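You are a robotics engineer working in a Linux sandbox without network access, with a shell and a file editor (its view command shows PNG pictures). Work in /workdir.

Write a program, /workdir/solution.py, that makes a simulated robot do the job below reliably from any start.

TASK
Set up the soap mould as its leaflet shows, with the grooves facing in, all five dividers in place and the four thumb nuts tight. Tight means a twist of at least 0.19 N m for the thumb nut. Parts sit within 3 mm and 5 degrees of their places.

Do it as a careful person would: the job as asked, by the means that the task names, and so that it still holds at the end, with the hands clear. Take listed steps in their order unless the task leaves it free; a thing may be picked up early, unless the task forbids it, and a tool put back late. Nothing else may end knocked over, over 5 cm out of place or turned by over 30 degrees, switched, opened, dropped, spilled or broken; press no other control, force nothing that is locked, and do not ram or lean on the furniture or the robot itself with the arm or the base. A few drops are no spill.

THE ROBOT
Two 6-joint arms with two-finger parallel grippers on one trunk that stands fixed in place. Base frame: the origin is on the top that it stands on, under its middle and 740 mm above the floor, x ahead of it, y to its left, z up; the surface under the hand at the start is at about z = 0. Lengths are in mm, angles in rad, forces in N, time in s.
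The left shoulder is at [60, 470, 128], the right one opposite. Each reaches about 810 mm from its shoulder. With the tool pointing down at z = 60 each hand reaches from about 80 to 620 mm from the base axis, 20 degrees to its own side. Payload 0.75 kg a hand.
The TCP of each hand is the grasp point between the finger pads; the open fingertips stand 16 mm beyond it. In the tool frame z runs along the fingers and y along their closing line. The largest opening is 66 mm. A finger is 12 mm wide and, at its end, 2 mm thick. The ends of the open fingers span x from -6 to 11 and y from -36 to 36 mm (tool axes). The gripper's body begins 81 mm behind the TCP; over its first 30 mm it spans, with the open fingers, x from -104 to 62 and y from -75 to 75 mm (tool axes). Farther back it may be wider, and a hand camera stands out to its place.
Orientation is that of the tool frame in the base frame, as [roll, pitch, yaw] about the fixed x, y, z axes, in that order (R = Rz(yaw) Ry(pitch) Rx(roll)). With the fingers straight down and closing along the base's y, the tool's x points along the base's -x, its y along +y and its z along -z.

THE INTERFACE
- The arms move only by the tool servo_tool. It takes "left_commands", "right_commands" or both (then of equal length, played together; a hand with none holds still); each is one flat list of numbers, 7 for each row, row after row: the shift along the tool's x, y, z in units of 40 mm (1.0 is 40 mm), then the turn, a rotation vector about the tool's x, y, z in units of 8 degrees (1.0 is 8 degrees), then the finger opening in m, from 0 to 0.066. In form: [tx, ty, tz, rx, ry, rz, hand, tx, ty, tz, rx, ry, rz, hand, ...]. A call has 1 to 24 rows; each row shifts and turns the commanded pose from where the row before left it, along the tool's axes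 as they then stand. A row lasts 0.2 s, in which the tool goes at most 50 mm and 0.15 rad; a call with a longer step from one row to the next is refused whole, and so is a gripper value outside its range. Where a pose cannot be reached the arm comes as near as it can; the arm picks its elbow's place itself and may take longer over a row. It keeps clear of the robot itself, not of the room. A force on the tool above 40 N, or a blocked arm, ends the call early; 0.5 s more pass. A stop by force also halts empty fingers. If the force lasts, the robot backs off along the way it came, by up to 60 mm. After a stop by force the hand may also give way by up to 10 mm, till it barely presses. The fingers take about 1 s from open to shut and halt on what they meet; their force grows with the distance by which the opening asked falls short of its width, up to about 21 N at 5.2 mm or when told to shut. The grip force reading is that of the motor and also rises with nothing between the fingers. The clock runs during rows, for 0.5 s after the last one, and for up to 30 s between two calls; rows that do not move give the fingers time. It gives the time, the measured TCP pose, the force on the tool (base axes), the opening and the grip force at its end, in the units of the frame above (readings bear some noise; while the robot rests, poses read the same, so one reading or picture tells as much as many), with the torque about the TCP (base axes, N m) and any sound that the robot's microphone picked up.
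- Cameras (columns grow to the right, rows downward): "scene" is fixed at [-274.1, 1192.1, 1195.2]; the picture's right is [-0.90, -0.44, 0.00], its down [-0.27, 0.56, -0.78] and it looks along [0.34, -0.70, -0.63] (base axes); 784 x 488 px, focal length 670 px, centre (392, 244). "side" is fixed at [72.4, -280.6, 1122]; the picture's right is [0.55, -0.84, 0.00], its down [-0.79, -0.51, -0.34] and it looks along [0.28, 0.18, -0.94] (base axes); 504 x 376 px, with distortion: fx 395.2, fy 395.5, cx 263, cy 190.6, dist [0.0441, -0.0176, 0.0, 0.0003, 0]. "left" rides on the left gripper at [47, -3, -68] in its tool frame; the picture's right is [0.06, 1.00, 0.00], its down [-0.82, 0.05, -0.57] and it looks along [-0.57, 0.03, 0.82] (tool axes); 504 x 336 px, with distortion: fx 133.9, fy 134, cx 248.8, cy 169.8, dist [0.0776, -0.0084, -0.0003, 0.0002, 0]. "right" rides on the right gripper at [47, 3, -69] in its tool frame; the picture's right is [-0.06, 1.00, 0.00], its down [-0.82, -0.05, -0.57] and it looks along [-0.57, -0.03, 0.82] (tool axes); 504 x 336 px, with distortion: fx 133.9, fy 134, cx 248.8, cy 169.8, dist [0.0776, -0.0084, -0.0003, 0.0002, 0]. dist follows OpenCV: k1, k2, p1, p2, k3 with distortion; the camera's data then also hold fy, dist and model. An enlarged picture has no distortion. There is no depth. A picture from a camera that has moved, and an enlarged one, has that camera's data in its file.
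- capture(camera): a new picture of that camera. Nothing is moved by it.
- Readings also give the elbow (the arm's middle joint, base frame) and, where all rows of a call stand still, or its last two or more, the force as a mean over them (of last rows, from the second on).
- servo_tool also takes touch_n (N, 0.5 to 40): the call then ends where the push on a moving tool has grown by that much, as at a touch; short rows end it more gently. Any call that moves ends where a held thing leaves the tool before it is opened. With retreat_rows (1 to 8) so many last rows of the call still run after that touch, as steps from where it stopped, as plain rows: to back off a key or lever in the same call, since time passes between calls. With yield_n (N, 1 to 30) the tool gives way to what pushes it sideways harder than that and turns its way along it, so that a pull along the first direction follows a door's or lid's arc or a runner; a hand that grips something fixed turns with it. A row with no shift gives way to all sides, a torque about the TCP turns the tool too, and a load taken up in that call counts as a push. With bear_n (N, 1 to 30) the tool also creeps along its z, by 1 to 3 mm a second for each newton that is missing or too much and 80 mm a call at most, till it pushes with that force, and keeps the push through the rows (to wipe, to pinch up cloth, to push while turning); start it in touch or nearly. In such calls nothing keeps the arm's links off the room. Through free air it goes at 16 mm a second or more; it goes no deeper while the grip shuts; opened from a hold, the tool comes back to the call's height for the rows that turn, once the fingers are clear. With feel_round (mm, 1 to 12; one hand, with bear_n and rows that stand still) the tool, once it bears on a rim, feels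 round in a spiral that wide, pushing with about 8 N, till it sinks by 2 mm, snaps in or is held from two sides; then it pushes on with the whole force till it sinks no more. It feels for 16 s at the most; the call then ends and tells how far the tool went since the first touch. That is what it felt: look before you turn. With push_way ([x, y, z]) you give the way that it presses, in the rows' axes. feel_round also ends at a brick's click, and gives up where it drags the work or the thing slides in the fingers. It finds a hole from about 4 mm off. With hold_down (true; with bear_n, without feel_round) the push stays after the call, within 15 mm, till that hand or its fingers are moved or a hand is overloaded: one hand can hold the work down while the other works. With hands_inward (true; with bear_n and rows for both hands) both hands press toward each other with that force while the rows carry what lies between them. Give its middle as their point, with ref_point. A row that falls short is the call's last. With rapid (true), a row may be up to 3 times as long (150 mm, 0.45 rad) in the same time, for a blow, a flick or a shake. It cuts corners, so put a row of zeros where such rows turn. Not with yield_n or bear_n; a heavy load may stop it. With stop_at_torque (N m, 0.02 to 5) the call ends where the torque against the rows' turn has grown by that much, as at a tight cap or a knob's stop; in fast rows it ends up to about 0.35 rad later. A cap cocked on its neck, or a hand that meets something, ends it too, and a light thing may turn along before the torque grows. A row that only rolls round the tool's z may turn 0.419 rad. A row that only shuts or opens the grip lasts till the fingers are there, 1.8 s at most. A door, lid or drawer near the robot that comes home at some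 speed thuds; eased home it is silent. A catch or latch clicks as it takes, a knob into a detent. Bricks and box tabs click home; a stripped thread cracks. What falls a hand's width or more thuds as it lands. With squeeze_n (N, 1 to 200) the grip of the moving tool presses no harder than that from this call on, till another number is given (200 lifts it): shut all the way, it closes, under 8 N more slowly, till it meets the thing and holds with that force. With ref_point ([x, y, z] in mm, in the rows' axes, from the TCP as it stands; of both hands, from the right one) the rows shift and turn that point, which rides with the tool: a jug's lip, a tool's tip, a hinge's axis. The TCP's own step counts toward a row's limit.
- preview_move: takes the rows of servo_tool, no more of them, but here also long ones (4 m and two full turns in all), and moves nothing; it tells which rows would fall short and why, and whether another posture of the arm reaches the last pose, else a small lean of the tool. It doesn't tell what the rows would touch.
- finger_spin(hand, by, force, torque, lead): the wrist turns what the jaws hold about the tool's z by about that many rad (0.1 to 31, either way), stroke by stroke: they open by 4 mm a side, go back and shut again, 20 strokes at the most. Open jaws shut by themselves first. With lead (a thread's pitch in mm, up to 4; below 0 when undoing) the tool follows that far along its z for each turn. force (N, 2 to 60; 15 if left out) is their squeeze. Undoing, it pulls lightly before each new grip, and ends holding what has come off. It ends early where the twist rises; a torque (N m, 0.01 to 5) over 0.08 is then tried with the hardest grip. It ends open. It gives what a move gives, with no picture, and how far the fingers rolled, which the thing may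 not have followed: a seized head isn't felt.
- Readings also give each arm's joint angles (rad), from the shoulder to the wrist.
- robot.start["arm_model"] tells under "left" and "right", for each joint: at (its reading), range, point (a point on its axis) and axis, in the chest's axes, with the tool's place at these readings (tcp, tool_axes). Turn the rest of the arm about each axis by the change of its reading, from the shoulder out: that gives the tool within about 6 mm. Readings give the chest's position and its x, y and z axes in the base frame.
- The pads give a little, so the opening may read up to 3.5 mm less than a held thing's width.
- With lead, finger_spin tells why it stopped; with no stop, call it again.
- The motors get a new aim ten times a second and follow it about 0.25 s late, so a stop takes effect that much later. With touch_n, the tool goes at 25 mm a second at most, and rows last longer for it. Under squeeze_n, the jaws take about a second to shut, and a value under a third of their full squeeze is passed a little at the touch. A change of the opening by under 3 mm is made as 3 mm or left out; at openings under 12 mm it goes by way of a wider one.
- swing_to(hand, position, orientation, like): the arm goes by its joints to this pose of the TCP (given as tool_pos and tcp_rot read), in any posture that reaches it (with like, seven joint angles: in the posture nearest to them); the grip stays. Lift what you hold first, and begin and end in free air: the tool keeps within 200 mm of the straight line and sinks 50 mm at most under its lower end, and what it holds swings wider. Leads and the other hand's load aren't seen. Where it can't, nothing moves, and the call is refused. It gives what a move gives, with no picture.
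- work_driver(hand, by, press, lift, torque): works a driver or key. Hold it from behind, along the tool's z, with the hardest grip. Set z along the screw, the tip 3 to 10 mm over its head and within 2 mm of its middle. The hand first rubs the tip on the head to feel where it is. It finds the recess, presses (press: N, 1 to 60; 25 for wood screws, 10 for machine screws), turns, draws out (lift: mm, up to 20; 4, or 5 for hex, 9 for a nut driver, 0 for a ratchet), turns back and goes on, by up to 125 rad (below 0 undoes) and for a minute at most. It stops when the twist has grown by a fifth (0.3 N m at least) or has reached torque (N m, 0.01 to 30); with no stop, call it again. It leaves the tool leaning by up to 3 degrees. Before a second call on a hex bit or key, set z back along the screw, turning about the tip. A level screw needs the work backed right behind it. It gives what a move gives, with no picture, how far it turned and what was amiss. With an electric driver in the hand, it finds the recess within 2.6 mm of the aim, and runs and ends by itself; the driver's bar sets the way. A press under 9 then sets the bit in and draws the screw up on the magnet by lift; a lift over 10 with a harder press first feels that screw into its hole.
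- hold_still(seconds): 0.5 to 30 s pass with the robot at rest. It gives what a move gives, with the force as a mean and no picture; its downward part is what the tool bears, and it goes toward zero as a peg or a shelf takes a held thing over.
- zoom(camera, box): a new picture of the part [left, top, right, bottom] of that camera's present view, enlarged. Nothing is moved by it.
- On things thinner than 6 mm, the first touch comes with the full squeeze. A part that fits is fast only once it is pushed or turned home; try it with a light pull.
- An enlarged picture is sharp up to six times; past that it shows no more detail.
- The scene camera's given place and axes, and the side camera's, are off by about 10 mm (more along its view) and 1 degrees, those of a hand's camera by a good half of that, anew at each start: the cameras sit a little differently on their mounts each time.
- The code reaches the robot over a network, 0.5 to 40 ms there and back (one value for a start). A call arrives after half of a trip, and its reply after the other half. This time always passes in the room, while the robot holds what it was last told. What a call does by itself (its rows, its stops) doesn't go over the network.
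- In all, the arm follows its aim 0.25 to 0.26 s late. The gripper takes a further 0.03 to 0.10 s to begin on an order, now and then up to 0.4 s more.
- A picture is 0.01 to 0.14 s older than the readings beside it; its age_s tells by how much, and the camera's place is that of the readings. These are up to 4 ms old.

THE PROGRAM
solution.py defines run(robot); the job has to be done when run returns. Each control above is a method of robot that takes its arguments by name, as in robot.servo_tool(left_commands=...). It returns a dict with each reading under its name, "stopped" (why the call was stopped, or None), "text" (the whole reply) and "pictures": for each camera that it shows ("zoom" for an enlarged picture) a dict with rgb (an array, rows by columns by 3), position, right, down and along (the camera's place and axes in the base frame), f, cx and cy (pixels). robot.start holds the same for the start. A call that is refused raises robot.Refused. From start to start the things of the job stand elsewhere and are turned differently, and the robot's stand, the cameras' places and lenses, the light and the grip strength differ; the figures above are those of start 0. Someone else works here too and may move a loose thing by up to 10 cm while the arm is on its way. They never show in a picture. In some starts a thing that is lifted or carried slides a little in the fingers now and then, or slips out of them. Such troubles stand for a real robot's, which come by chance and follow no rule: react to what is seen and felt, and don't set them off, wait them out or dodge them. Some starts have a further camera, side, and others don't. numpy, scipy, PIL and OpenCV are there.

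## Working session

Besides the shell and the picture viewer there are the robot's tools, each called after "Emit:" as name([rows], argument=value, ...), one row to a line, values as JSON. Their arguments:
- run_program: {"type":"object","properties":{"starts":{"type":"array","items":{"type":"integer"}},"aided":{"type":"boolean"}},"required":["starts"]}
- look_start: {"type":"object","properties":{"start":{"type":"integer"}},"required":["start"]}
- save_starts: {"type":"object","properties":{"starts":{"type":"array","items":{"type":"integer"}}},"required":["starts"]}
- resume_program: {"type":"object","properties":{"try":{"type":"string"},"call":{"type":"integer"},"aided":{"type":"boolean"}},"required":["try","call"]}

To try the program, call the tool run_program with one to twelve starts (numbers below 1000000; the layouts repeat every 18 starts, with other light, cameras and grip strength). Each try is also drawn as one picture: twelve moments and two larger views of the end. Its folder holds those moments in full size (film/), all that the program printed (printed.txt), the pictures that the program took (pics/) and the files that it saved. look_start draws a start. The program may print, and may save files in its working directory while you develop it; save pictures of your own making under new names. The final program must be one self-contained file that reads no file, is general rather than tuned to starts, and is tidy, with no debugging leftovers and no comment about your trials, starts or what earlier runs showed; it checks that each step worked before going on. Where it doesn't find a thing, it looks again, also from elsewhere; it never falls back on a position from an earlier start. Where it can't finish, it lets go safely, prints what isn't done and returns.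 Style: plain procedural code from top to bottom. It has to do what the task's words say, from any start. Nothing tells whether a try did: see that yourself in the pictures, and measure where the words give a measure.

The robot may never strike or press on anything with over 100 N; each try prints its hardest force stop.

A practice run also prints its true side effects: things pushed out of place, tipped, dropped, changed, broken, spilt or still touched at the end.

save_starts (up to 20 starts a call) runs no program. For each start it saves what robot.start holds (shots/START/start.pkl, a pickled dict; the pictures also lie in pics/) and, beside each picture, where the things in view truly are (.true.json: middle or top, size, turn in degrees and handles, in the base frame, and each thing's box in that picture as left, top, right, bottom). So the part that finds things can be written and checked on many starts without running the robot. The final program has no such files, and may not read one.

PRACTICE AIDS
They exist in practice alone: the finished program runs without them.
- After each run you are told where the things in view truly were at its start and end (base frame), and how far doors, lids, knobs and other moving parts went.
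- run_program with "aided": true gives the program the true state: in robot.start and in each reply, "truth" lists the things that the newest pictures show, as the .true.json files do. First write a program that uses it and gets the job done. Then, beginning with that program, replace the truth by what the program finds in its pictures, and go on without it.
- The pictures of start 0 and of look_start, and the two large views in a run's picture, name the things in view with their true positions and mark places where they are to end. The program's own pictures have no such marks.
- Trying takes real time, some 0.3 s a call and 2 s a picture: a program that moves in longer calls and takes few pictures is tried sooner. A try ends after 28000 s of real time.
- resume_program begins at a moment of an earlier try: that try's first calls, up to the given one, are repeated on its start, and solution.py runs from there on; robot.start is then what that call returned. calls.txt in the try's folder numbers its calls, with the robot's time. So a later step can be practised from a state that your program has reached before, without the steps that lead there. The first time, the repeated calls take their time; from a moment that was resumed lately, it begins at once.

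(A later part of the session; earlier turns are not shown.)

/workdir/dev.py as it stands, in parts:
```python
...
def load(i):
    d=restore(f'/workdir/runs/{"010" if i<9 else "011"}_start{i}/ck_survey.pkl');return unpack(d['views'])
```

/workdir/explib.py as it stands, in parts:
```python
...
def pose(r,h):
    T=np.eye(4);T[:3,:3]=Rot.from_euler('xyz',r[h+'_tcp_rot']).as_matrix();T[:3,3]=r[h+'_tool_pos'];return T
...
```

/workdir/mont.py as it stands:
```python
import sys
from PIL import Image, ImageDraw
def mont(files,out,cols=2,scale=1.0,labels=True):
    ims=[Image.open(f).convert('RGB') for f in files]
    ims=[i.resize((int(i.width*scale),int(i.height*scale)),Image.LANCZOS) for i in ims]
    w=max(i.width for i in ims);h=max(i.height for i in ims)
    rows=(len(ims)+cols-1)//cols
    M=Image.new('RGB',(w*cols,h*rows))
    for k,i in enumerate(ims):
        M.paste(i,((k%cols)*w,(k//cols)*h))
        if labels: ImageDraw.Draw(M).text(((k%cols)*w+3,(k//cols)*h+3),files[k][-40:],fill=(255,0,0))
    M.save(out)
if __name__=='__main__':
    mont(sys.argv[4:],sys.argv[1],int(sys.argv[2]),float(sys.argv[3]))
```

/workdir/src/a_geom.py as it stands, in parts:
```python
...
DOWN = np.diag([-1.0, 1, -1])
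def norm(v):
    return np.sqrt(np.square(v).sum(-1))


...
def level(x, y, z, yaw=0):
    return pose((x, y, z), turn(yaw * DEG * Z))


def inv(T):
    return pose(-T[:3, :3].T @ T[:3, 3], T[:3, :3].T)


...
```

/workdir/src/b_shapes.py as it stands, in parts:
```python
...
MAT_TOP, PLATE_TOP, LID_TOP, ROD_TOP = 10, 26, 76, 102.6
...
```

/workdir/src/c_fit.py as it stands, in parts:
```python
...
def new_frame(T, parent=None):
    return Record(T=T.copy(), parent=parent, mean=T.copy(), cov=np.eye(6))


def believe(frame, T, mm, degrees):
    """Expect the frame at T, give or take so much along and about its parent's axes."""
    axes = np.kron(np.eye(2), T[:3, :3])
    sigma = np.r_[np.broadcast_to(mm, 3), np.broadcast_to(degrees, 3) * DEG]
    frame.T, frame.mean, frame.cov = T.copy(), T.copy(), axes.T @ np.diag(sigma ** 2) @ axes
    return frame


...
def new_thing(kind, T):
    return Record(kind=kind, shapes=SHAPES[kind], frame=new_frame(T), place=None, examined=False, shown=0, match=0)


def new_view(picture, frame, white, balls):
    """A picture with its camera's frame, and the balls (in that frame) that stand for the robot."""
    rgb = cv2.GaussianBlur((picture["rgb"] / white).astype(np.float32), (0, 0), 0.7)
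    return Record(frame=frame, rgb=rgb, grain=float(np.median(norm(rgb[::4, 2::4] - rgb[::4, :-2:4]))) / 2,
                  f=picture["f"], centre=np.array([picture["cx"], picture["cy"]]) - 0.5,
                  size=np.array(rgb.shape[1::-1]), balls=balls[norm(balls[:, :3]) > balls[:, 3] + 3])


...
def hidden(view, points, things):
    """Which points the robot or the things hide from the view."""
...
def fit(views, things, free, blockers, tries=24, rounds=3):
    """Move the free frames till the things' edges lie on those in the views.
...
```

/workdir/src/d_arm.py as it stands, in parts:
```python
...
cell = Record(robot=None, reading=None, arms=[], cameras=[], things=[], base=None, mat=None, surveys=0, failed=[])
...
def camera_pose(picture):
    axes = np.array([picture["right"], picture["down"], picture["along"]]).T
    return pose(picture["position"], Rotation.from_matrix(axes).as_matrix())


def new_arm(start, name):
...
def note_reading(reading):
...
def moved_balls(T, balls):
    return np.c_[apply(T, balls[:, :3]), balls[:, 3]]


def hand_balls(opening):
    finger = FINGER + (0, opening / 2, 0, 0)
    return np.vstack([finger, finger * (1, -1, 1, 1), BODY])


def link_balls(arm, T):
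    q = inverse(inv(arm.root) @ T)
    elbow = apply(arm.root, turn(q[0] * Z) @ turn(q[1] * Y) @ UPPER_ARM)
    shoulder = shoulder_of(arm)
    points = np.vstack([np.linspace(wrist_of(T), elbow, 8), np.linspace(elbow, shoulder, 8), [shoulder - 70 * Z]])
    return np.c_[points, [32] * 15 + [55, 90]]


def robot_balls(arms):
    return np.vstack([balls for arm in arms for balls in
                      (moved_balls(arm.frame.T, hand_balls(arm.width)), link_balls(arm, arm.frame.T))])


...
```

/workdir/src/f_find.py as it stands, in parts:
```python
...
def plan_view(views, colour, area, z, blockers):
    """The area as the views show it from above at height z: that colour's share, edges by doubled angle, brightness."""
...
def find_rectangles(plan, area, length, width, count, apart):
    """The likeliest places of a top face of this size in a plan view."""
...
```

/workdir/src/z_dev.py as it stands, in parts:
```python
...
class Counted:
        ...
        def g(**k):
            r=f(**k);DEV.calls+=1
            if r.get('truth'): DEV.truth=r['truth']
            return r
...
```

```bash
cd /workdir && cat src/g_plan.py; ls shots | tr '\n' ' '; cat runs/032_start1014/pics/004_zoom.json | head -c 900; ls v
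```

```text
# ---------------------------------------------------------------- planning
# A part gets to its goal in legs. Each leg is one arm with one grip, and ends at the goal,
# on a free spot where the part can stand, or in the air where the other hand takes it.

HOVER = 45


def new_grip(T, width, cost, final):
    return Record(T=T @ pose(-PAD), width=width, cost=cost, final=final)


def slab_grips(kind, offsets, depth):
    grips = []
    for side_up, x, facing, lean in product((0, 90, 180, 270), offsets, (0, 180), range(-48, 49, 8)):
        wide, deep = HALF[kind][1:] if side_up % 180 == 0 else HALF[kind][:0:-1]
        z = max(deep - depth, 4 - deep + 5 * abs(np.sin(lean * DEG)))
        T = pose(R=turn(side_up * DEG * X)) @ hand_pose(x, 0, z, facing, lean)
        grips.append(new_grip(T, 2 * wide, (lean / 50) ** 2 + (x / 40) ** 2, side_up == 0))
    return grips


GRIPS = {"long wall": slab_grips("long wall", (-27, -14, 14, 27), 12),
         "short wall": slab_grips("short wall", (-38, -9, 0, 9, 38), 12),
         "long divider": slab_grips("long divider", (-30, -14, 14, 30), 8),
         "short divider": slab_grips("short divider", (-40, -8, 0, 8, 40), 7),
         "bar": slab_grips("bar", (-25, 0, 25), 7),
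         "lid": [new_grip(hand_pose(0, 0, 15, facing, lean), 28.6, (lean / 25) ** 2, True)
                 for facing, lean in product(range(0, 360, 15), range(-32, 33, 8))],
         "nut": [new_grip(hand_pose(0, 0, 1.5 - 2 * (lean == 0), facing, lean) @ pose((lean == 0) * X), 25.2,
                          abs(lean) / 150, lean == 0)
                 for facing, lean in product(range(0, 360, 15), range(-180, 180, 12))]}


def new_place(T, use, cost, number=None):
    return Record(frame=new_frame(T, cell.base.frame if use == "goal" else None), use=use, cost=cost, number=number)


def free_spots(part):
    """Places where the part could stand clear of everything else."""
    heights, margin = height_map(others(part), TABLE), np.ones((13, 13), np.uint8)
    firm = height_map([thing for thing in others(part) if thing.kind in ("mat", "base", "lid")], TABLE)
    free = (cv2.dilate(heights, margin) - cv2.erode(firm, margin) < 0.5) & (heights < LID_TOP + 4)
    rests = [(np.eye(4), 3)] + [(pose(R=turn(lean * DEG * Y)), 5) for lean in (90, 180) if part.kind == "nut"]
    spots = []
    for (rest, cost), x, y, yaw in product(rests, range(-140, 200, 35), range(-175, 246, 35), range(0, 360, 45)):
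        points = apply(level(x, y, 0, yaw) @ rest, BULK[part.kind][:, :3])
        column, row = ((points[:, :2] - TABLE[::2]) / CELL).astype(int).T
        if (points[:, :2] > (-165, -195)).all() and free[row, column].all() and np.ptp(heights[row, column]) < 0.5:
            T = level(x, y, heights[row[0], column[0]] - points[:, 2].min(), yaw) @ rest
            spots.append(new_place(T, "rest", cost + np.hypot(x, y) / 400))
    return sorted(spots, key=lambda spot: norm(spot.frame.T[:2, 3]))[:120 * len(rests) + 120]


def meeting_points():
    middle = sum(shoulder_of(arm) for arm in cell.arms) / 2
    return [new_place(level(-40, middle[1], 150, yaw) @ pose(R=turn(side_up * DEG * X)), "air", 7)
            for yaw, side_up in product(range(0, 360, 45), range(0, 360, 45))]


def open_goals(kind):
    """The places that are still empty. Where a rod is at the end of the reach, its nut goes on leaning a little."""
    goals = []
    for number in open_numbers(kind):
        T = JOB[kind][number]
        if kind == "nut":
            wrist = T[:3, 3] + (HAND + 35) * Z
            home = min((apply(inv(cell.base.frame.T), shoulder_of(arm)) - wrist for arm in cell.arms), key=norm)
            T = turned(T, np.clip((norm(home) - 595) / HAND, 0, 0.08) * unit(np.cross(Z, home)), T[:3, 3])
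        spins = {"nut": range(0, 360, 30), "long wall": [0], "short wall": [0]}.get(kind, (0, 180))
        goals += [new_place(T @ level(0, 0, 0, spin), "goal", 0, number) for spin in spins]
    return goals


def way_is_clear(part, place):
    """Whether no other loose part lies in this place or above it."""
    spine = apply(world(place.frame), np.linspace(-X, X, 21) * HALF[part.kind][0])
    balls = np.array([(x, y, z + height, 3) for x, y, z in spine for height in range(0, LEDGES[part.kind][0], 8)])
    return clearance(balls, [other for other in loose_parts(JOB) if other is not part]) > 0


def strain(arm, tools):
    """How awkward each of these tool poses is for the arm; infinite where it is out of reach."""
    span = norm(wrist_of(tools) - shoulder_of(arm))
    cost, near = np.full(span.shape, np.inf), (span < 602) & (span > 220) & (tools[..., 2, 2] < -0.55)
    if near.any():
        q = joints_for(arm, tools[near])
        slack = np.minimum(q - JOINT_LOW, JOINT_HIGH - q).min(-1)
        cost[near] = np.where(slack < 0, np.inf, ramp(slack, 0.25, 0) ** 2 + 3 * ramp(span[near], 560, 602) ** 3)
    return cost + (1 + tools[..., 2, 2])


def leg_costs(part, grips, place):
    """For each arm and grip, the cost of having the part at this place; poses that failed before cost more."""
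    tools = world(place.frame) @ np.array([grip.T for grip in grips])
    raised = tools.copy()
    raised[:, 2, 3] += {"goal": LEDGES[part.kind][0] + 8, "air": 0}.get(place.use, HOVER)
    cost = np.array([grip.cost / 4 if place.use != "goal" else grip.cost if grip.final else np.inf for grip in grips])
    for T in cell.failed:
        cost += 1.2 * ((norm(tools[:, :3, 3] - T[:3, 3]) < 12) & (tools[:, :3, 0] @ T[:3, 0] > 0.95))
    return [cost + strain(arm, np.array([tools, raised])).max(0) for arm in cell.arms]


def approach_opening(grip):
    return min(grip.width + 14, 66)


def crowding(arm, part, grip, place):
    """The cost of how near the hand comes to other things when it has the part at this place."""
    T = world(place.frame) @ grip.T
    balls = np.vstack([moved_balls(T, hand_balls(approach_opening(grip))), link_balls(arm, T)[:6]])
    if min(clearance(balls + (0, 0, height, 0), others(part)) for height in (1, 24)) < 0:
        return np.inf
    balls[:, 3] = np.minimum(1.4 * balls[:, 3], balls[:, 3] + 5)
    least = min(clearance(balls + (0, 0, height, 0), others(part)) for height in (6, 24))
    return 2 * ramp(least, 6, 0) ** 2 + 8 * ramp(least, 1, -3)


def hands_apart(giver, taker):
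    return ball_gap(*(moved_balls(grip.T, hand_balls(approach_opening(grip))) for grip in (giver, taker))) > 14


def plan_legs(part, holder=None):
    """The cost of bringing the part to an open goal, and the cheapest legs (arm, grip, place).

    A part that an arm holds already begins with that arm and the grip that it has.
    """
    grips = ([holder.grip] if holder else []) + GRIPS[part.kind]
    places = [new_place(world(part.frame), "start", np.inf)]
    places += [goal for goal in open_goals(part.kind) if way_is_clear(part, goal)]
    if "divider" not in part.kind:
        places += free_spots(part)
    if part.kind not in ("lid", "nut"):
        places += meeting_points()
    use, toll = np.array([place.use for place in places]), np.array([place.cost for place in places])
    cost, checked = np.stack([leg_costs(part, grips, place) for place in places], -1), set()
    if holder:
        first = int(holder is cell.arms[1])
        cost[:, :, 0], cost[first, 0, 0], checked = np.inf, 0, {(first, 0, 0)}
    for _ in range(1500):
        ahead = np.where(use == "goal", 0, np.inf) * np.ones((2, 1))
        for _ in range(4):
            leaving = cost + (ahead + toll)[:, None]
            taking = cost + leaving.min(2, keepdims=True)
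            best = taking.min(1)
            ahead = np.where(use == "goal", 0, np.where(use == "air", best[::-1], best.min(0)))
        if not np.isfinite(ahead[0, 0]):
            break
        legs, steps, at, sound = [], [], 0, True
        while use[at] != "goal" and sound:
            a = 1 - a if use[at] == "air" else best[:, at].argmin()
            g = taking[a, :, at].argmin()
            if use[at] == "air" and not hands_apart(legs[-1][1], grips[g]):
                cost[a, g, at], sound = np.inf, False
            steps += [(a, g, at), (a, g, leaving[a, g].argmin())]
            at = steps[-1][2]
            legs.append((cell.arms[a], grips[g], places[at]))
        fresh = set(steps) - checked
        for a, g, p in fresh:
            cost[a, g, p] += crowding(cell.arms[a], part, grips[g], places[p])
        checked |= fresh
        if sound and not fresh:
            return ahead[0, 0], legs
    return np.inf, []
0 1 10 1001 11 12 12345 123456 13 14 15 16 17 2 20002 234567 2503 3 33334 345678 4 456789 45679 5 500001 56780 567891 6 678912 7 7777 789123 8 891234 9 912345 99991 999998 {"position": [-381.1, 1244.4, 1148.0], "right": [-0.8505, -0.526, 0.0], "down": [-0.3148, 0.5089, -0.8012], "along": [0.4215, -0.6814, -0.5984], "f": 670.4, "cx": 392.0, "cy": 244.0, "age_s": 0.072}T1.pkl
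a.png
a.txt
a1.py
b.png
b.txt
cal.pkl
cams.pkl
chk.py
col.pkl
e030.txt
e031.txt
f1.py
f2.py
f3.py
held.py
j1.py
j2.py
lint.py
lu.py
n1.py
n2.py
n3.py
n4.py
n4b.py
n5.py
n5b.py
n6.py
n6b.py
o.jpg
o.png
o2.png
p1.py
plans.txt
seat.py
```

```bash
cd /workdir && python - <<'E'
import json,glob,pickle,numpy as np
for d in sorted(glob.glob('shots/*'),key=lambda s:int(s.split('/')[1])):
    s=pickle.load(open(d+'/start.pkl','rb'));p=s['pictures']['scene'];n=int(d.split('/')[1])
    print(n,n%18,np.round(p['position']),np.round(p['along'],2),round(p['f']), np.round(s['left_tool_pos']),np.round(s['right_tool_pos']), np.round(s['pictures']['side']['position']) if 'side' in s['pictures'] else None)
E
cat v/f1.py | head -40; cat dev.py | head -30
```

```text
0 0 [-274. 1192. 1195.] [ 0.34 -0.7  -0.63] 670 [346.  64. 223.] [ 279. -218.  304.] [  72. -281. 1122.]
1 1 [ 20. 448. 931.] [ 0.28 -0.43 -0.86] 614 [300. 189. 259.] [273. -90. 275.] [ 536. -306. 1403.]
2 2 [-443. 1131. 1288.] [ 0.42 -0.6  -0.68] 670 [352. 226. 224.] [340. -92. 223.] [ 114.  -59. 1127.]
3 3 [ -52.  714. 1282.] [ 0.25 -0.44 -0.86] 670 [325. 138. 224.] [ 334. -109.  223.] [  19.  117. 1156.]
4 4 [ 580.  784. 1113.] [-0.21 -0.61 -0.77] 626 [340.  92. 223.] [ 313. -165.  279.] [  93.  147. 1067.]
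5 5 [104. 578. 874.] [ 0.23 -0.51 -0.83] 469 [335. 110. 223.] [ 355. -220.  224.] [ -64.   25. 1436.]
6 6 [-210.  955. 1513.] [ 0.31 -0.5  -0.81] 670 [297. 192. 280.] [ 323. -139.  224.] [ -20.  146. 1442.]
7 7 [106. 534. 940.] [ 0.19 -0.45 -0.87] 484 [334. 112. 223.] [ 302. -183.  260.] [ -31.  170. 1434.]
8 8 [608. 574. 932.] [-0.25 -0.48 -0.84] 417 [329. 130. 255.] [340. -90. 223.] [  91.  -20. 1126.]
9 9 [126. 453. 946.] [ 0.19 -0.47 -0.86] 568 [336. 107. 223.] [ 365. -204.  224.] [ 658. -162. 1064.]
10 10 [ 650. -434.  944.] [-0.27  0.4  -0.88] 462 [296. 194. 294.] [340. -89. 223.] [  -3.  -32. 1440.]
11 11 [631. 801. 662.] [-0.34 -0.69 -0.64] 487 [380. 252. 225.] [344. -72. 222.] [ -32.  319. 1393.]
12 12 [-504. 1103. 1163.] [ 0.49 -0.62 -0.61] 670 [318. 154. 224.] [ 332. -117.  262.] [ 403.   62. 1116.]
13 13 [ 521. 1140.  855.] [-0.14 -0.8  -0.58] 670 [301. 187. 280.] [ 335. -108.  223.] [ -73.  321. 1394.]
14 14 [641. 605. 846.] [-0.31 -0.53 -0.79] 438 [306. 178. 267.] [340. -90. 223.] [ -58.  331. 1384.]
15 15 [422. 884. 719.] [-0.08 -0.74 -0.67] 449 [312. 167. 271.] [338. -98. 223.] [  50.  173. 1126.]
16 16 [ 81. 463. 948.] [ 0.25 -0.5  -0.83] 505 [342.  87. 222.] [ 330. -257.  282.] [ 605. -335. 1065.]
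17 17 [ 471.  767. 1160.] [-0.12 -0.6  -0.79] 617 [344.  77. 222.] [ 281. -216.  313.] [  84.  -21. 1142.]
1001 11 [-332.  882.  919.] [ 0.51 -0.62 -0.59] 670 [410. 303. 224.] [282. -56. 264.] [ 556.   17. 1092.]
2503 1 [-238.  970. 1423.] [ 0.32 -0.54 -0.78] 670 [318. 154. 224.] [271. -96. 268.] [ -30.  310. 1367.]
7777 1 [-1035.  1319.  1241.] [ 0.61 -0.59 -0.52] 670 [368. 198. 224.] [341. -87. 222.] [ 558.   14. 1078.]
12345 15 [ -80.  732. 1266.] [ 0.27 -0.46 -0.84] 670 [324. 142. 224.] [ 331. -120.  224.] [ 432.  186. 1160.]
20002 4 [-43. 453. 866.] [ 0.35 -0.47 -0.81] 455 [336. 105. 223.] [ 286. -208.  292.] [ -25.  106. 1412.]
33334 16 [-192.  863. 1522.] [ 0.29 -0.5  -0.82] 670 [340.  94. 222.] [ 399. -320.  254.] [  89.   51. 1098.]
45679 13 [-122.  890. 1064.] [ 0.34 -0.63 -0.7 ] 670 [313. 165. 254.] [ 328. -130.  256.] [ -39.  178. 1430.]
56780 8 [460. 808. 743.] [-0.12 -0.71 -0.7 ] 480 [304. 182. 279.] [341. -86. 223.] [ -22.  272. 1436.]
99991 1 [135. 780. 634.] [ 0.24 -0.77 -0.58] 550 [314. 163. 224.] [ 335. -106.  223.] [ 125.  -23. 1086.]
123456 12 [-112.  826. 1077.] [ 0.34 -0.58 -0.74] 670 [320. 150. 246.] [ 328. -126.  223.] [ 535.   70. 1452.]
234567 9 [-230.  639. 1118.] [ 0.38 -0.49 -0.78] 670 [285.  48. 272.] [ 312. -168.  288.] [ -26. -164. 1433.]
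345678 6 [134. 836. 650.] [ 0.27 -0.76 -0.58] 670 [302. 184. 274.] [ 322. -144.  249.] [ 357.  122. 1488.]
456789 3 [-126.  962. 1032.] [ 0.33 -0.65 -0.69] 670 [364. 205. 225.] [ 321. -145.  273.] [  65.   80. 1172.]
500001 15 [617. 615. 950.] [-0.24 -0.48 -0.84] 412 [319. 154. 224.] [339. -95. 223.] [  88.  132. 1141.]
567891 9 [126. 489. 920.] [ 0.21 -0.54 -0.82] 497 [344.  78. 223.] [ 404. -295.  224.] [ 305. -290. 1465.]
678912 6 [-182.  948. 1529.] [ 0.29 -0.5  -0.81] 670 [316. 158. 259.] [ 335. -109.  252.] [ 602.  -96. 1091.]
789123 3 [-43. 472. 999.] [ 0.32 -0.36 -0.88] 557 [318. 155. 251.] [ 327. -130.  223.] [ -98. -141. 1492.]
891234 0 [614. 479. 934.] [-0.28 -0.49 -0.83] 445 [340.  94. 249.] [ 307. -174.  256.] [-407.  778. 1504.]
912345 15 [ 56. 751. 833.] [ 0.28 -0.63 -0.73] 507 [368. 198. 224.] [279. -75. 277.] [ 563.  -50. 1499.]
999998 8 [-298.  724. 1120.] [ 0.46 -0.47 -0.75] 670 [302. 183. 263.] [339. -92. 248.] [ -27.  106. 1456.]
exec(open('/workdir/dev.py').read())
cv2.setNumThreads(1)
noside='n' in sys.argv;verbose='v' in sys.argv
_print=print
def report(i):
    out=[]
    for k,T,t in truth(i):
        c=[p for p in cell.things if p.kind==k]
        p=min(c,key=lambda p:norm(p.frame.T[:3,3]-T[:3,3])) if c else None
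        if p is None or norm(p.frame.T[:3,3]-T[:3,3])>15: out.append(f'MISSED {k} {T[:3,3]} t{t}');continue
        F=p.frame.T;dy=(np.degrees(np.arctan2(F[1,0],F[0,0])-np.arctan2(T[1,0],T[0,0]))+180)%360-180
        if 'wall' not in k or t>45: dy=(dy+90)%180-90
        if k=='nut': dy=0
        d=norm(F[:3,3]-T[:3,3]);dt=tilt(F)/DEG-t
        if d>3.5 or abs(dy)>3 or abs(dt)>(12 if k=='nut' else 4): out.append(f'BAD {k} {T[:3,3]} t{t}: d{d:.1f} yaw{dy:.0f} tilt{dt:.0f} m{p.match:.2f}')
    return out
for i in [int(a) for a in sys.argv[1:] if a.isdigit()]:
    V=load(i)
    if noside: V=V[:3]+V[6:]
    t0=time.process_time()
    if not verbose: print=lambda *a:None
    find_parts(V,TABLE);print=_print
    print('==',i,f'{time.process_time()-t0:.0f}s',' '.join(f"{k[:1]+k.split()[-1][:1]}:{min([p.match for p in cell.things if p.kind==k]+[9]):.2f}" for k in JOB),*report(i),flush=True)
import glob,json,sys
for _f in sorted(glob.glob('/workdir/src/*.py')): exec(compile(open(_f).read(),_f,'exec'))
def load(i):
    d=restore(f'/workdir/runs/{"010" if i<9 else "011"}_start{i}/ck_survey.pkl');return unpack(d['views'])
```

View /workdir/runs/032_start1014/pics/004_zoom.png

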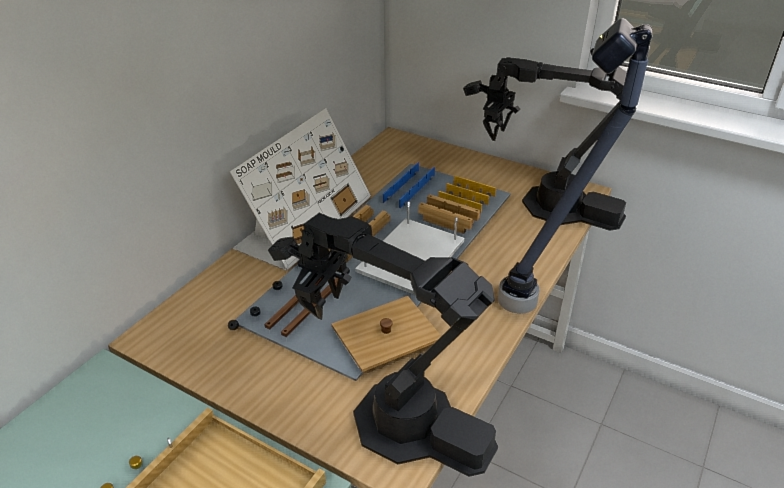

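```bash
cd /workdir && grep -h "^mould" runs/02[6-8]_start*/log.txt runs/032*/log.txt | awk '{print $6}' | paste - - - | tr '\n' ';' ; echo; cat > v/park.py <<'E'
exec(open('/workdir/dev.py').read())
s=pickle.load(open('shots/0/start.pkl','rb'))
cell.arms=[new_arm(s,n) for n in ('left','right')];note_reading(s)
cams={}
for f in glob.glob('runs/*/pics/000_scene.json')+glob.glob('shots/*/pics/000_scene.json'):
    n=int(f.split('/')[1].split('_start')[-1].split('_')[0]);cams.setdefault(n,json.load(open(f)))
Y0=lambda n:[-100,0,0,0,-100,-100,0,-50,0,-100,0,50,0,0,0,0,-100,-100][n%18]-5
poses=[(210,80),(150,80),(300,80),(400,80),(175,150),(140,220)]
print(poses,len(cams))
for n,c in sorted(cams.items()):
    C=camera_pose(c);pts=np.array([(313+x,Y0(n)+y,z) for x in range(-95,96,19) for y in range(-135,136,27) for z in (26,100)],float)
    row=[]
    for arm in cell.arms:
        for x,z in poses:
            T=arm.root@pose((x,-30*np.sign(arm.shoulder[1]),z),DOWN)
            balls=moved_balls(inv(C),np.vstack([moved_balls(T,hand_balls(66)),link_balls(arm,T)]))*(1,1,1,1.45)
            row.append(round(100*hidden(Record(frame=new_frame(C),balls=balls),pts,[]).mean()))
    if row[0] or row[6]: print(n,np.round(c['position']),row[:6],row[6:])
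E
python v/park.py
```

```text
0.5	0.49	0.49;0.47	0.47	0.47;0.41	0.41	0.41;0.45	0.46	0.45;0.48	0.47	0.48;0.48	0.48	0.48;0.42	0.42	0.42;0.43	0.45	0.45;0.44	0.44	0.44;0.5	0.53	0.51;0.43	0.43	0.43;0.38	0.37	0.37;0.39	0.39	0.39;0.46	0.47	0.47;0.41	0.41	0.4;0.42	0.42	0.42;0.44	0.44	0.44;0.38	0.38	0.38;0.39	0.39	0.39;0.4	0.4	0.39;0.04	0.28	0.07;0.36	0.37	0.36;0.34	0.37	0.38;0.47	0.47	0.48;
[(210, 80), (150, 80), (300, 80), (400, 80), (175, 150), (140, 220)] 52
0 [-274. 1192. 1195.] [7, 5, 9, 2, 19, 41] [0, 0, 0, 0, 0, 0]
2 [-443. 1131. 1288.] [9, 7, 13, 1, 18, 31] [0, 0, 0, 0, 0, 0]
12 [-504. 1103. 1163.] [20, 13, 16, 0, 25, 33] [0, 0, 0, 0, 0, 0]
13 [ 521. 1140.  855.] [22, 3, 81, 79, 8, 0] [0, 0, 0, 0, 0, 0]
15 [422. 884. 719.] [26, 5, 98, 88, 25, 0] [0, 0, 0, 0, 0, 0]
69 [  94.  960. 1146.] [13, 10, 9, 7, 42, 77] [0, 0, 0, 0, 0, 0]
1001 [-332.  882.  919.] [39, 30, 29, 4, 43, 52] [0, 0, 0, 0, 0, 0]
1014 [-381. 1244. 1148.] [51, 44, 52, 17, 61, 68] [0, 0, 0, 0, 0, 0]
1024 [-70. 935. 936.] [9, 10, 13, 5, 33, 73] [0, 0, 0, 0, 0, 0]
7777 [-1035.  1319.  1241.] [11, 15, 1, 0, 14, 14] [0, 0, 0, 0, 0, 0]
45679 [-122.  890. 1064.] [5, 7, 8, 2, 21, 45] [0, 0, 0, 0, 0, 0]
56780 [460. 808. 743.] [5, 0, 65, 78, 7, 0] [0, 0, 0, 0, 0, 0]
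99991 [135. 780. 634.] [95, 100, 85, 92, 95, 88] [0, 0, 0, 0, 0, 0]
345678 [134. 836. 650.] [93, 100, 70, 81, 93, 75] [0, 0, 0, 0, 0, 0]
456789 [-126.  962. 1032.] [23, 24, 27, 14, 44, 73] [0, 0, 0, 0, 0, 0]
912345 [ 56. 751. 833.] [17, 24, 18, 12, 54, 96] [0, 0, 0, 0, 0, 0]
```

```bash
cd /workdir && sed -i 's/^poses=.*/poses=[(210,-30,80),(150,-30,80),(150,-30,20),(150,20,20),(400,-30,80),(400,-30,20),(460,-30,10),(460,0,10),(400,30,20),(100,-30,330),(120,-120,80),(60,-170,80)]/; s/for x,z in poses/for x,y,z in poses/; s/pose((x,-30\*np/pose((x,y*np/; s/if row\[0\] or row\[6\]: print(n,np.round(c\[.position.\]),row\[:6\],row\[6:\])/if row[0] or row[len(poses)]: print(n,np.round(c["position"]),row[:len(poses)])/' v/park.py && python v/park.py; python mont.py v/a.png 2 1 shots/99991/pics/000_scene.png shots/345678/pics/000_scene.png shots/15/pics/000_scene.png shots/11/pics/000_scene.png
```

```text
[(210, -30, 80), (150, -30, 80), (150, -30, 20), (150, 20, 20), (400, -30, 80), (400, -30, 20), (460, -30, 10), (460, 0, 10), (400, 30, 20), (100, -30, 330), (120, -120, 80), (60, -170, 80)] 52
0 [-274. 1192. 1195.] [7, 5, 0, 0, 2, 2, 0, 0, 0, 70, 36, 67]
2 [-443. 1131. 1288.] [9, 7, 0, 0, 1, 1, 0, 0, 0, 43, 32, 74]
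12 [-504. 1103. 1163.] [20, 13, 6, 8, 0, 0, 0, 0, 0, 38, 25, 71]
13 [ 521. 1140.  855.] [22, 3, 1, 0, 79, 78, 73, 66, 59, 0, 0, 0]
15 [422. 884. 719.] [26, 5, 0, 0, 88, 77, 68, 55, 45, 0, 2, 0]
69 [  94.  960. 1146.] [13, 10, 1, 0, 7, 4, 0, 0, 0, 80, 32, 13]
1001 [-332.  882.  919.] [39, 30, 18, 20, 4, 3, 0, 0, 1, 57, 39, 87]
1014 [-381. 1244. 1148.] [51, 44, 26, 21, 17, 15, 3, 2, 12, 66, 64, 84]
1024 [-70. 935. 936.] [9, 10, 0, 0, 5, 4, 0, 0, 1, 94, 59, 63]
7777 [-1035.  1319.  1241.] [11, 15, 13, 32, 0, 0, 0, 0, 0, 7, 5, 31]
45679 [-122.  890. 1064.] [5, 7, 0, 0, 2, 2, 0, 0, 0, 83, 51, 59]
56780 [460. 808. 743.] [5, 0, 0, 0, 78, 37, 31, 17, 8, 0, 0, 0]
99991 [135. 780. 634.] [95, 100, 75, 40, 92, 97, 78, 73, 97, 2, 85, 29]
345678 [134. 836. 650.] [93, 100, 79, 52, 81, 90, 86, 84, 98, 0, 80, 24]
456789 [-126.  962. 1032.] [23, 24, 6, 0, 14, 12, 2, 1, 6, 87, 70, 67]
912345 [ 56. 751. 833.] [17, 24, 2, 0, 12, 9, 2, 0, 2, 95, 77, 41]
```

View /workdir/v/a.png

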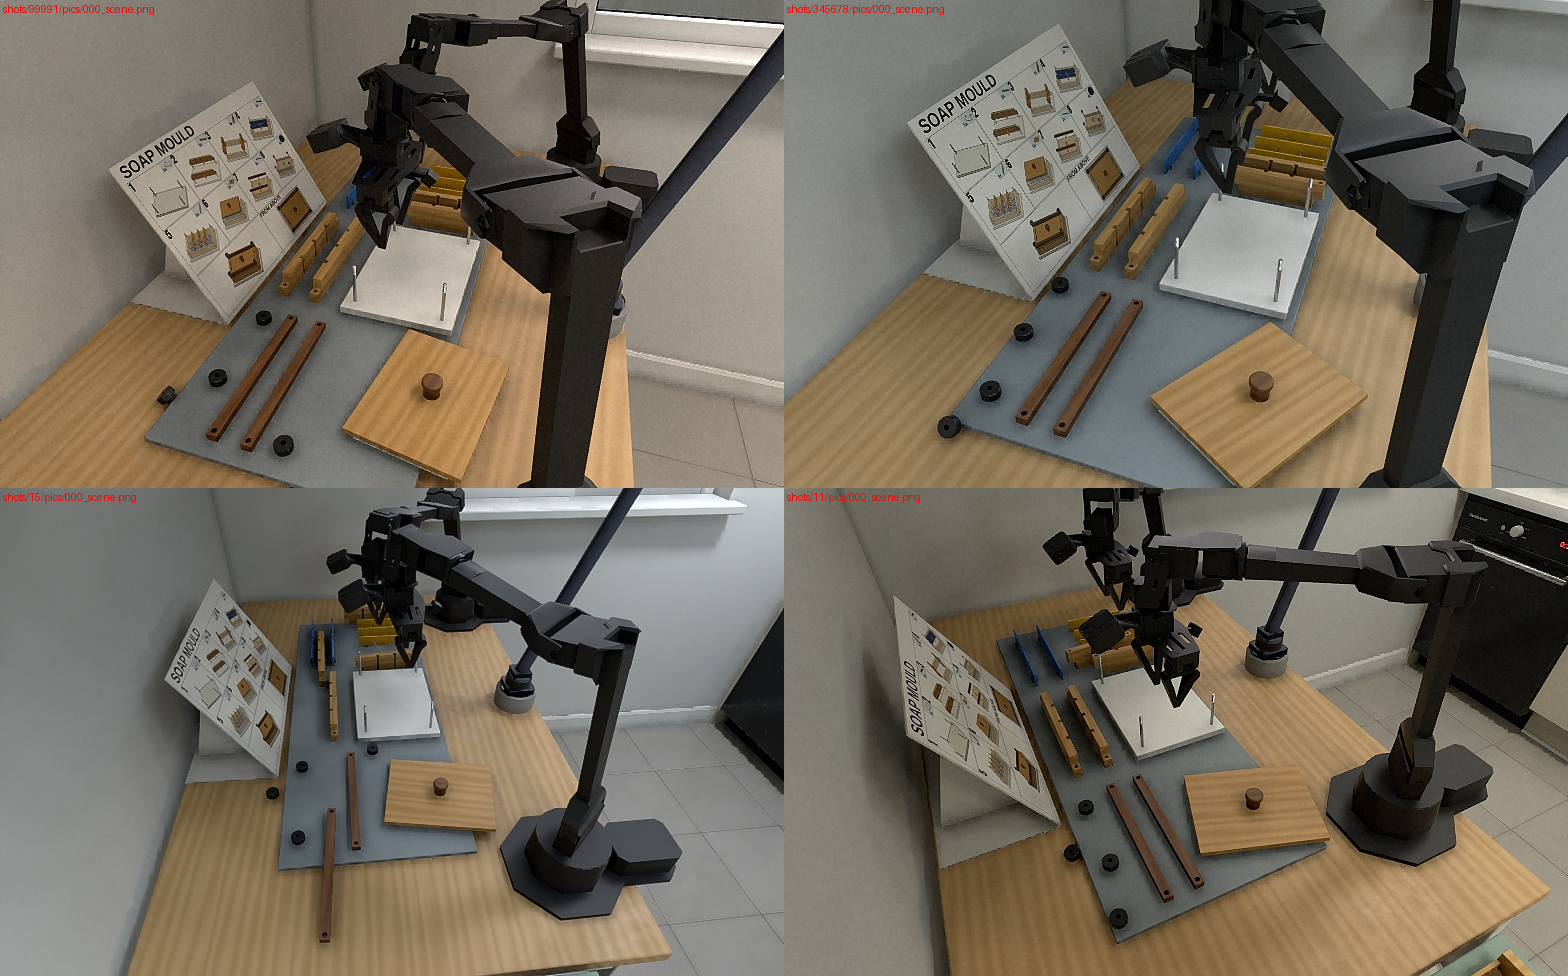

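```bash
cd /workdir && cat > v/m1.py <<'E'
exec(open('/workdir/dev.py').read())
cv2.setNumThreads(1)
Y0=lambda n:[-100,0,0,0,-100,-100,0,-50,0,-100,0,50,0,0,0,0,-100,-100][n%18]-5
def undist(p):
    if 'dist' not in p: return p
    K=np.array([[p['f'],0,p['cx']],[0,p.get('fy',p['f']),p['cy']],[0,0,1]]);K2=K.copy();K2[1,1]=p['f']
    return {**p,'rgb':cv2.undistort(p['rgb'],K,np.array(p['dist']),None,K2)}
for n in map(int,sys.argv[2:]):
    s=pickle.load(open(f'shots/{n}/start.pkl','rb'))
    cell.arms=[new_arm(s,k) for k in ('left','right')];note_reading(s)
    out=[]
    for name in sys.argv[1].split(','):
        p=s['pictures'][name];T0=camera_pose(p);fr=new_frame(T0);hand=name!='scene'
        view=new_view(undist(p),fr,np.ones(3),moved_balls(inv(T0),robot_balls(cell.arms))*(1,1,1,1 if hand else 1.45))
        area=(0,700,-600,600);g=[];t0=time.process_time()
        for sc,x,y,yaw in find_rectangles(plan_view([view],"white",area,PLATE_TOP,[]),area,268,190,3,(22,22)):
            base=new_thing("base",level(x,y,0,yaw-90));believe(base.frame,base.frame.T,(10,10,0.1),(0.01,0.01,3))
            believe(fr,T0,*((10,3) if hand else (12,1)));fit([view],[base],[fr,base.frame],[base],60)
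            g.append((base.match,base.shown,sc,base.frame.T[:2,3]-(313,Y0(n))))
        fr.T=T0
        m,sh,sc,d=max(g,key=lambda g:g[0]);out.append(f"{name} m{m:.2f} n{sh} s{sc:.2f} d{d.round()} {'BAD' if norm(d)>60 else ''}")
    print(n,*out,sep=' | ',flush=True)
E
nproc; ls shots | xargs -P 8 -n 5 python v/m1.py scene,left,right | sort -n
```

```text
2
0 | scene m0.13 n141 s0.08 d[161. 353.] BAD | left m0.35 n183 s0.11 d[7. 8.]  | right m0.37 n93 s0.12 d[-3. 11.] 
1 | scene m0.36 n141 s0.13 d[  4. -14.]  | left m0.35 n169 s0.13 d[ 4. 12.]  | right m0.41 n101 s0.26 d[3. 2.] 
2 | scene m0.36 n87 s0.07 d[-8. 13.]  | left m0.22 n203 s0.09 d[22. 23.]  | right m0.31 n183 s0.20 d[11. 14.] 
3 | scene m0.19 n139 s0.02 d[288. 113.] BAD | left m0.33 n196 s0.14 d[ -3. -13.]  | right m0.35 n177 s0.17 d[  7. -10.] 
4 | scene m0.32 n104 s0.04 d[ -9. 114.] BAD | left m0.26 n178 s0.09 d[23.  4.]  | right m0.46 n134 s0.20 d[-6. -0.] 
5 | scene m0.08 n166 s0.02 d[159. 317.] BAD | left m0.28 n167 s0.10 d[3. 0.]  | right m0.44 n113 s0.11 d[ 9. 10.] 
6 | scene m0.40 n76 s0.03 d[-17. -61.] BAD | left m0.44 n167 s0.28 d[-10.   8.]  | right m0.26 n188 s0.16 d[-10.   5.] 
7 | scene m0.36 n86 s0.01 d[-10. -90.] BAD | left m0.42 n153 s0.07 d[-6.  0.]  | right m0.43 n131 s0.22 d[ -0. -16.] 
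8 | scene m0.26 n100 s0.07 d[-8. 61.] BAD | left m0.34 n166 s0.20 d[-0.  4.]  | right m0.37 n141 s0.13 d[2. 3.] 
9 | scene m0.46 n120 s0.08 d[-20. -18.]  | left m0.30 n198 s0.09 d[ 3. 10.]  | right m0.23 n179 s0.16 d[ 24. -16.] 
10 | scene m0.38 n111 s0.06 d[-8. -7.]  | left m0.45 n133 s0.13 d[11.  9.]  | right m0.26 n187 s0.14 d[ 8. 10.] 
11 | scene m0.42 n119 s0.09 d[-11.  -6.]  | left m0.19 n171 s0.05 d[ 51. 122.] BAD | right m0.32 n189 s0.16 d[11.  6.] 
12 | scene m0.36 n82 s0.03 d[ 46. -17.]  | left m0.26 n205 s0.12 d[ -6. -24.]  | right m0.42 n148 s0.33 d[12.  3.] 
13 | scene m0.45 n151 s0.34 d[ 2. 17.]  | left m0.40 n161 s0.17 d[-3. -1.]  | right m0.34 n191 s0.15 d[8. 1.] 
14 | scene m0.43 n123 s0.17 d[16. 23.]  | left m0.45 n173 s0.14 d[ 2. -8.]  | right m0.36 n180 s0.15 d[  4. -27.] 
15 | scene m0.51 n111 s0.25 d[ 8. 14.]  | left m0.43 n162 s0.26 d[6. 3.]  | right m0.47 n120 s0.09 d[-8.  3.] 
16 | scene m0.45 n112 s0.11 d[ -6. -16.]  | left m0.22 n207 s0.10 d[13.  9.]  | right m0.40 n171 s0.18 d[1. 6.] 
17 | scene m0.22 n154 s0.04 d[287.  44.] BAD | left m0.31 n200 s0.10 d[15. 13.]  | right m0.42 n105 s0.23 d[ 1. 17.] 
1001 | scene m0.46 n130 s0.12 d[-28. -16.]  | left m0.17 n193 s0.05 d[87. 97.] BAD | right m0.42 n110 s0.23 d[2. 3.] 
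2503 | scene m0.34 n80 s0.02 d[-16. -46.]  | left m0.41 n201 s0.27 d[3. 1.]  | right m0.41 n105 s0.14 d[-8.  8.] 
7777 | scene m0.31 n99 s0.24 d[  6. -51.]  | left m0.28 n186 s0.10 d[48.  3.]  | right m0.45 n137 s0.18 d[-7.  1.] 
12345 | scene m0.37 n93 s0.03 d[ -4. -68.] BAD | left m0.41 n202 s0.18 d[-1.  9.]  | right m0.27 n179 s0.10 d[-8. 22.] 
20002 | scene m0.38 n137 s0.19 d[ -1. -15.]  | left m0.23 n196 s0.08 d[  6. -14.]  | right m0.45 n130 s0.18 d[-23.  -5.] 
33334 | scene m0.37 n88 s0.07 d[ 12. -44.]  | left m0.23 n201 s0.10 d[13. 13.]  | right m0.20 n198 s0.09 d[68. -9.] BAD
45679 | scene m0.18 n160 s0.03 d[288. 107.] BAD | left m0.44 n191 s0.20 d[-9. -2.]  | right m0.53 n153 s0.31 d[11.  6.] 
56780 | scene m0.45 n138 s0.29 d[16. -1.]  | left m0.42 n131 s0.10 d[16. 10.]  | right m0.25 n183 s0.11 d[9. 6.] 
99991 | scene m0.44 n168 s0.33 d[ 9. 27.]  | left m0.40 n192 s0.25 d[ 3. -1.]  | right m0.43 n150 s0.17 d[-8. -4.] 
123456 | scene m0.07 n185 s0.05 d[123. 301.] BAD | left m0.39 n196 s0.17 d[2. 6.]  | right m0.39 n166 s0.13 d[ 9. -4.] 
234567 | scene m0.43 n130 s0.28 d[-15. -24.]  | left m0.40 n116 s0.15 d[15. 12.]  | right m0.41 n125 s0.18 d[ 6. -2.] 
345678 | scene m0.51 n196 s0.54 d[ 3. -4.]  | left m0.41 n167 s0.25 d[-8. 12.]  | right m0.35 n178 s0.21 d[-1. -5.] 
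456789 | scene m0.06 n174 s0.03 d[197. 249.] BAD | left m0.19 n175 s0.10 d[ 36. 134.] BAD | right m0.40 n139 s0.20 d[-1.  3.] 
500001 | scene m0.27 n98 s0.06 d[11. 89.] BAD | left m0.39 n201 s0.13 d[-1. 10.]  | right m0.24 n182 s0.10 d[ 4. 25.] 
567891 | scene m0.43 n95 s0.03 d[-33. -20.]  | left m0.35 n204 s0.10 d[7. 8.]  | right m0.15 n171 s0.08 d[  65. -294.] BAD
678912 | scene m0.16 n100 s0.03 d[ 59. 337.] BAD | left m0.42 n183 s0.18 d[-8.  1.]  | right m0.33 n173 s0.33 d[-1.  7.] 
789123 | scene m0.37 n112 s0.04 d[ 37. -32.]  | left m0.44 n195 s0.21 d[-0. -1.]  | right m0.38 n167 s0.15 d[ 5. -2.] 
891234 | scene m0.25 n161 s0.14 d[168. 328.] BAD | left m0.30 n192 s0.14 d[-2.  6.]  | right m0.38 n132 s0.18 d[-10.  12.] 
912345 | scene m0.11 n182 s0.10 d[136. 309.] BAD | left m0.24 n201 s0.09 d[39.  4.]  | right m0.37 n138 s0.22 d[-14.   6.] 
999998 | scene m0.44 n134 s0.18 d[-14.  10.]  | left m0.40 n158 s0.16 d[ 3. -4.]  | right m0.26 n171 s0.16 d[-3. 15.] 
```

```bash
cd /workdir && python - <<'E'
import glob,re,numpy as np
H=[];after=[]
for f in glob.glob('runs/02[6-8]_start*/log.txt')+glob.glob('runs/032_start*/log.txt'):
    last=None
    for l in open(f):
        m=re.match(r'   nut (\S+) in hand.*truth \[\s*(\S+)\s+(\S+)\s+(\S+?)\s*\]',l)
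        if m: last=(float(m[1]),float(m[4]))
        m=re.match(r'   TWIST (\S+)',l)
        if m and last: H.append((*last,float(m[1])))
        m=re.match(r'   NUT HEIGHT (\S+)',l)
        if m: after.append((last[0],float(m[1])))
H=np.array(H);print(len(H))
t=H[H[:,2]>0.12]
print('seated by twist: est height pct',np.percentile(t[:,0],[0,5,50,95,99,100]),'true z',np.unique(t[:,1],return_counts=True))
print(H[(H[:,1]>97.5)|(H[:,2]<=0.12)])
print(np.array([a for a in after if max(a)>1.5]))
E
grep -B6 "NUT HEIGHT 4.7" runs/032_start1024/log.txt | cut -c1-200
```

```text
255
seated by twist: est height pct [-1.6  -0.94  0.6   2.04  2.54  3.2 ] true z (array([-1.6, -1.4, -1.3, -1.2, -1.1, -1. , -0.9, -0.8, -0.7, -0.6, -0.5,
       -0.4, -0.3, -0.2, -0.1,  0. ,  0.1,  0.2,  0.3,  0.4,  0.5,  0.6,
        0.7,  0.8,  0.9,  1. ,  1.1,  1.2,  1.3,  1.4,  1.5,  1.6,  1.7,
        1.8,  1.9,  2. ,  2.1,  2.2,  2.3,  2.8,  3. ,  3.1]), array([ 2,  2,  1,  2,  6,  2,  1,  4,  6,  4,  3, 10,  5,  8,  8,  8,  8,
       10,  4, 10, 12, 22, 14, 10, 14,  5, 12,  8, 10,  5,  7,  4,  3,  4,
        6,  1,  4,  4,  1,  1,  1,  1]))
[[1.2   1.1   0.   ]
 [0.9   0.8   0.014]]
[[-0.4  1.6]
 [ 0.9  2.7]
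 [ 1.3  2.4]
 [ 1.5  2.1]
 [ 0.8  2.3]
 [ 3.2  4.7]]
   TWIST 0.229 [0.15 0.08 0.11 0.09] [0.15 0.24 0.2  0.24 0.17] [ -87.63 -111.12  115.37]
[274 c1680] inspect mat:0.32/167 base:0.40/203 right d[-0.6  0.2 -1.1 -0.   0.1  0.1] part d[ 0.4  0.2  0.2 -0.1  0.2  0. ]
   nut 3.2 in hand [ 3.   0.8 16.3] truth [ -90. -117.   97.] y-162 t0 est-truth [0.  1.9 3.1] y-3.8 t0.2
   TWIST 0.305 [0.11 0.13 0.14 0.1 ] [0.3  0.28 0.3  0.32] [ -87.76 -113.24  116.2 ]
      move [-2.5  0.3 -1.3] 0.28 
[275 c1698] inspect mat:0.35/604 base:0.44/379 right d[-1.   0.5 -1.8 -0.2  0.3  0. ] part d[-0.1  0.1  1.6 -0.1 -0.1  0. ]
   NUT HEIGHT 4.7 truth [ -90. -117.   97.] y-169 t0 est-truth [0.1 2.3 4.7] y-3.7 t0.2
```

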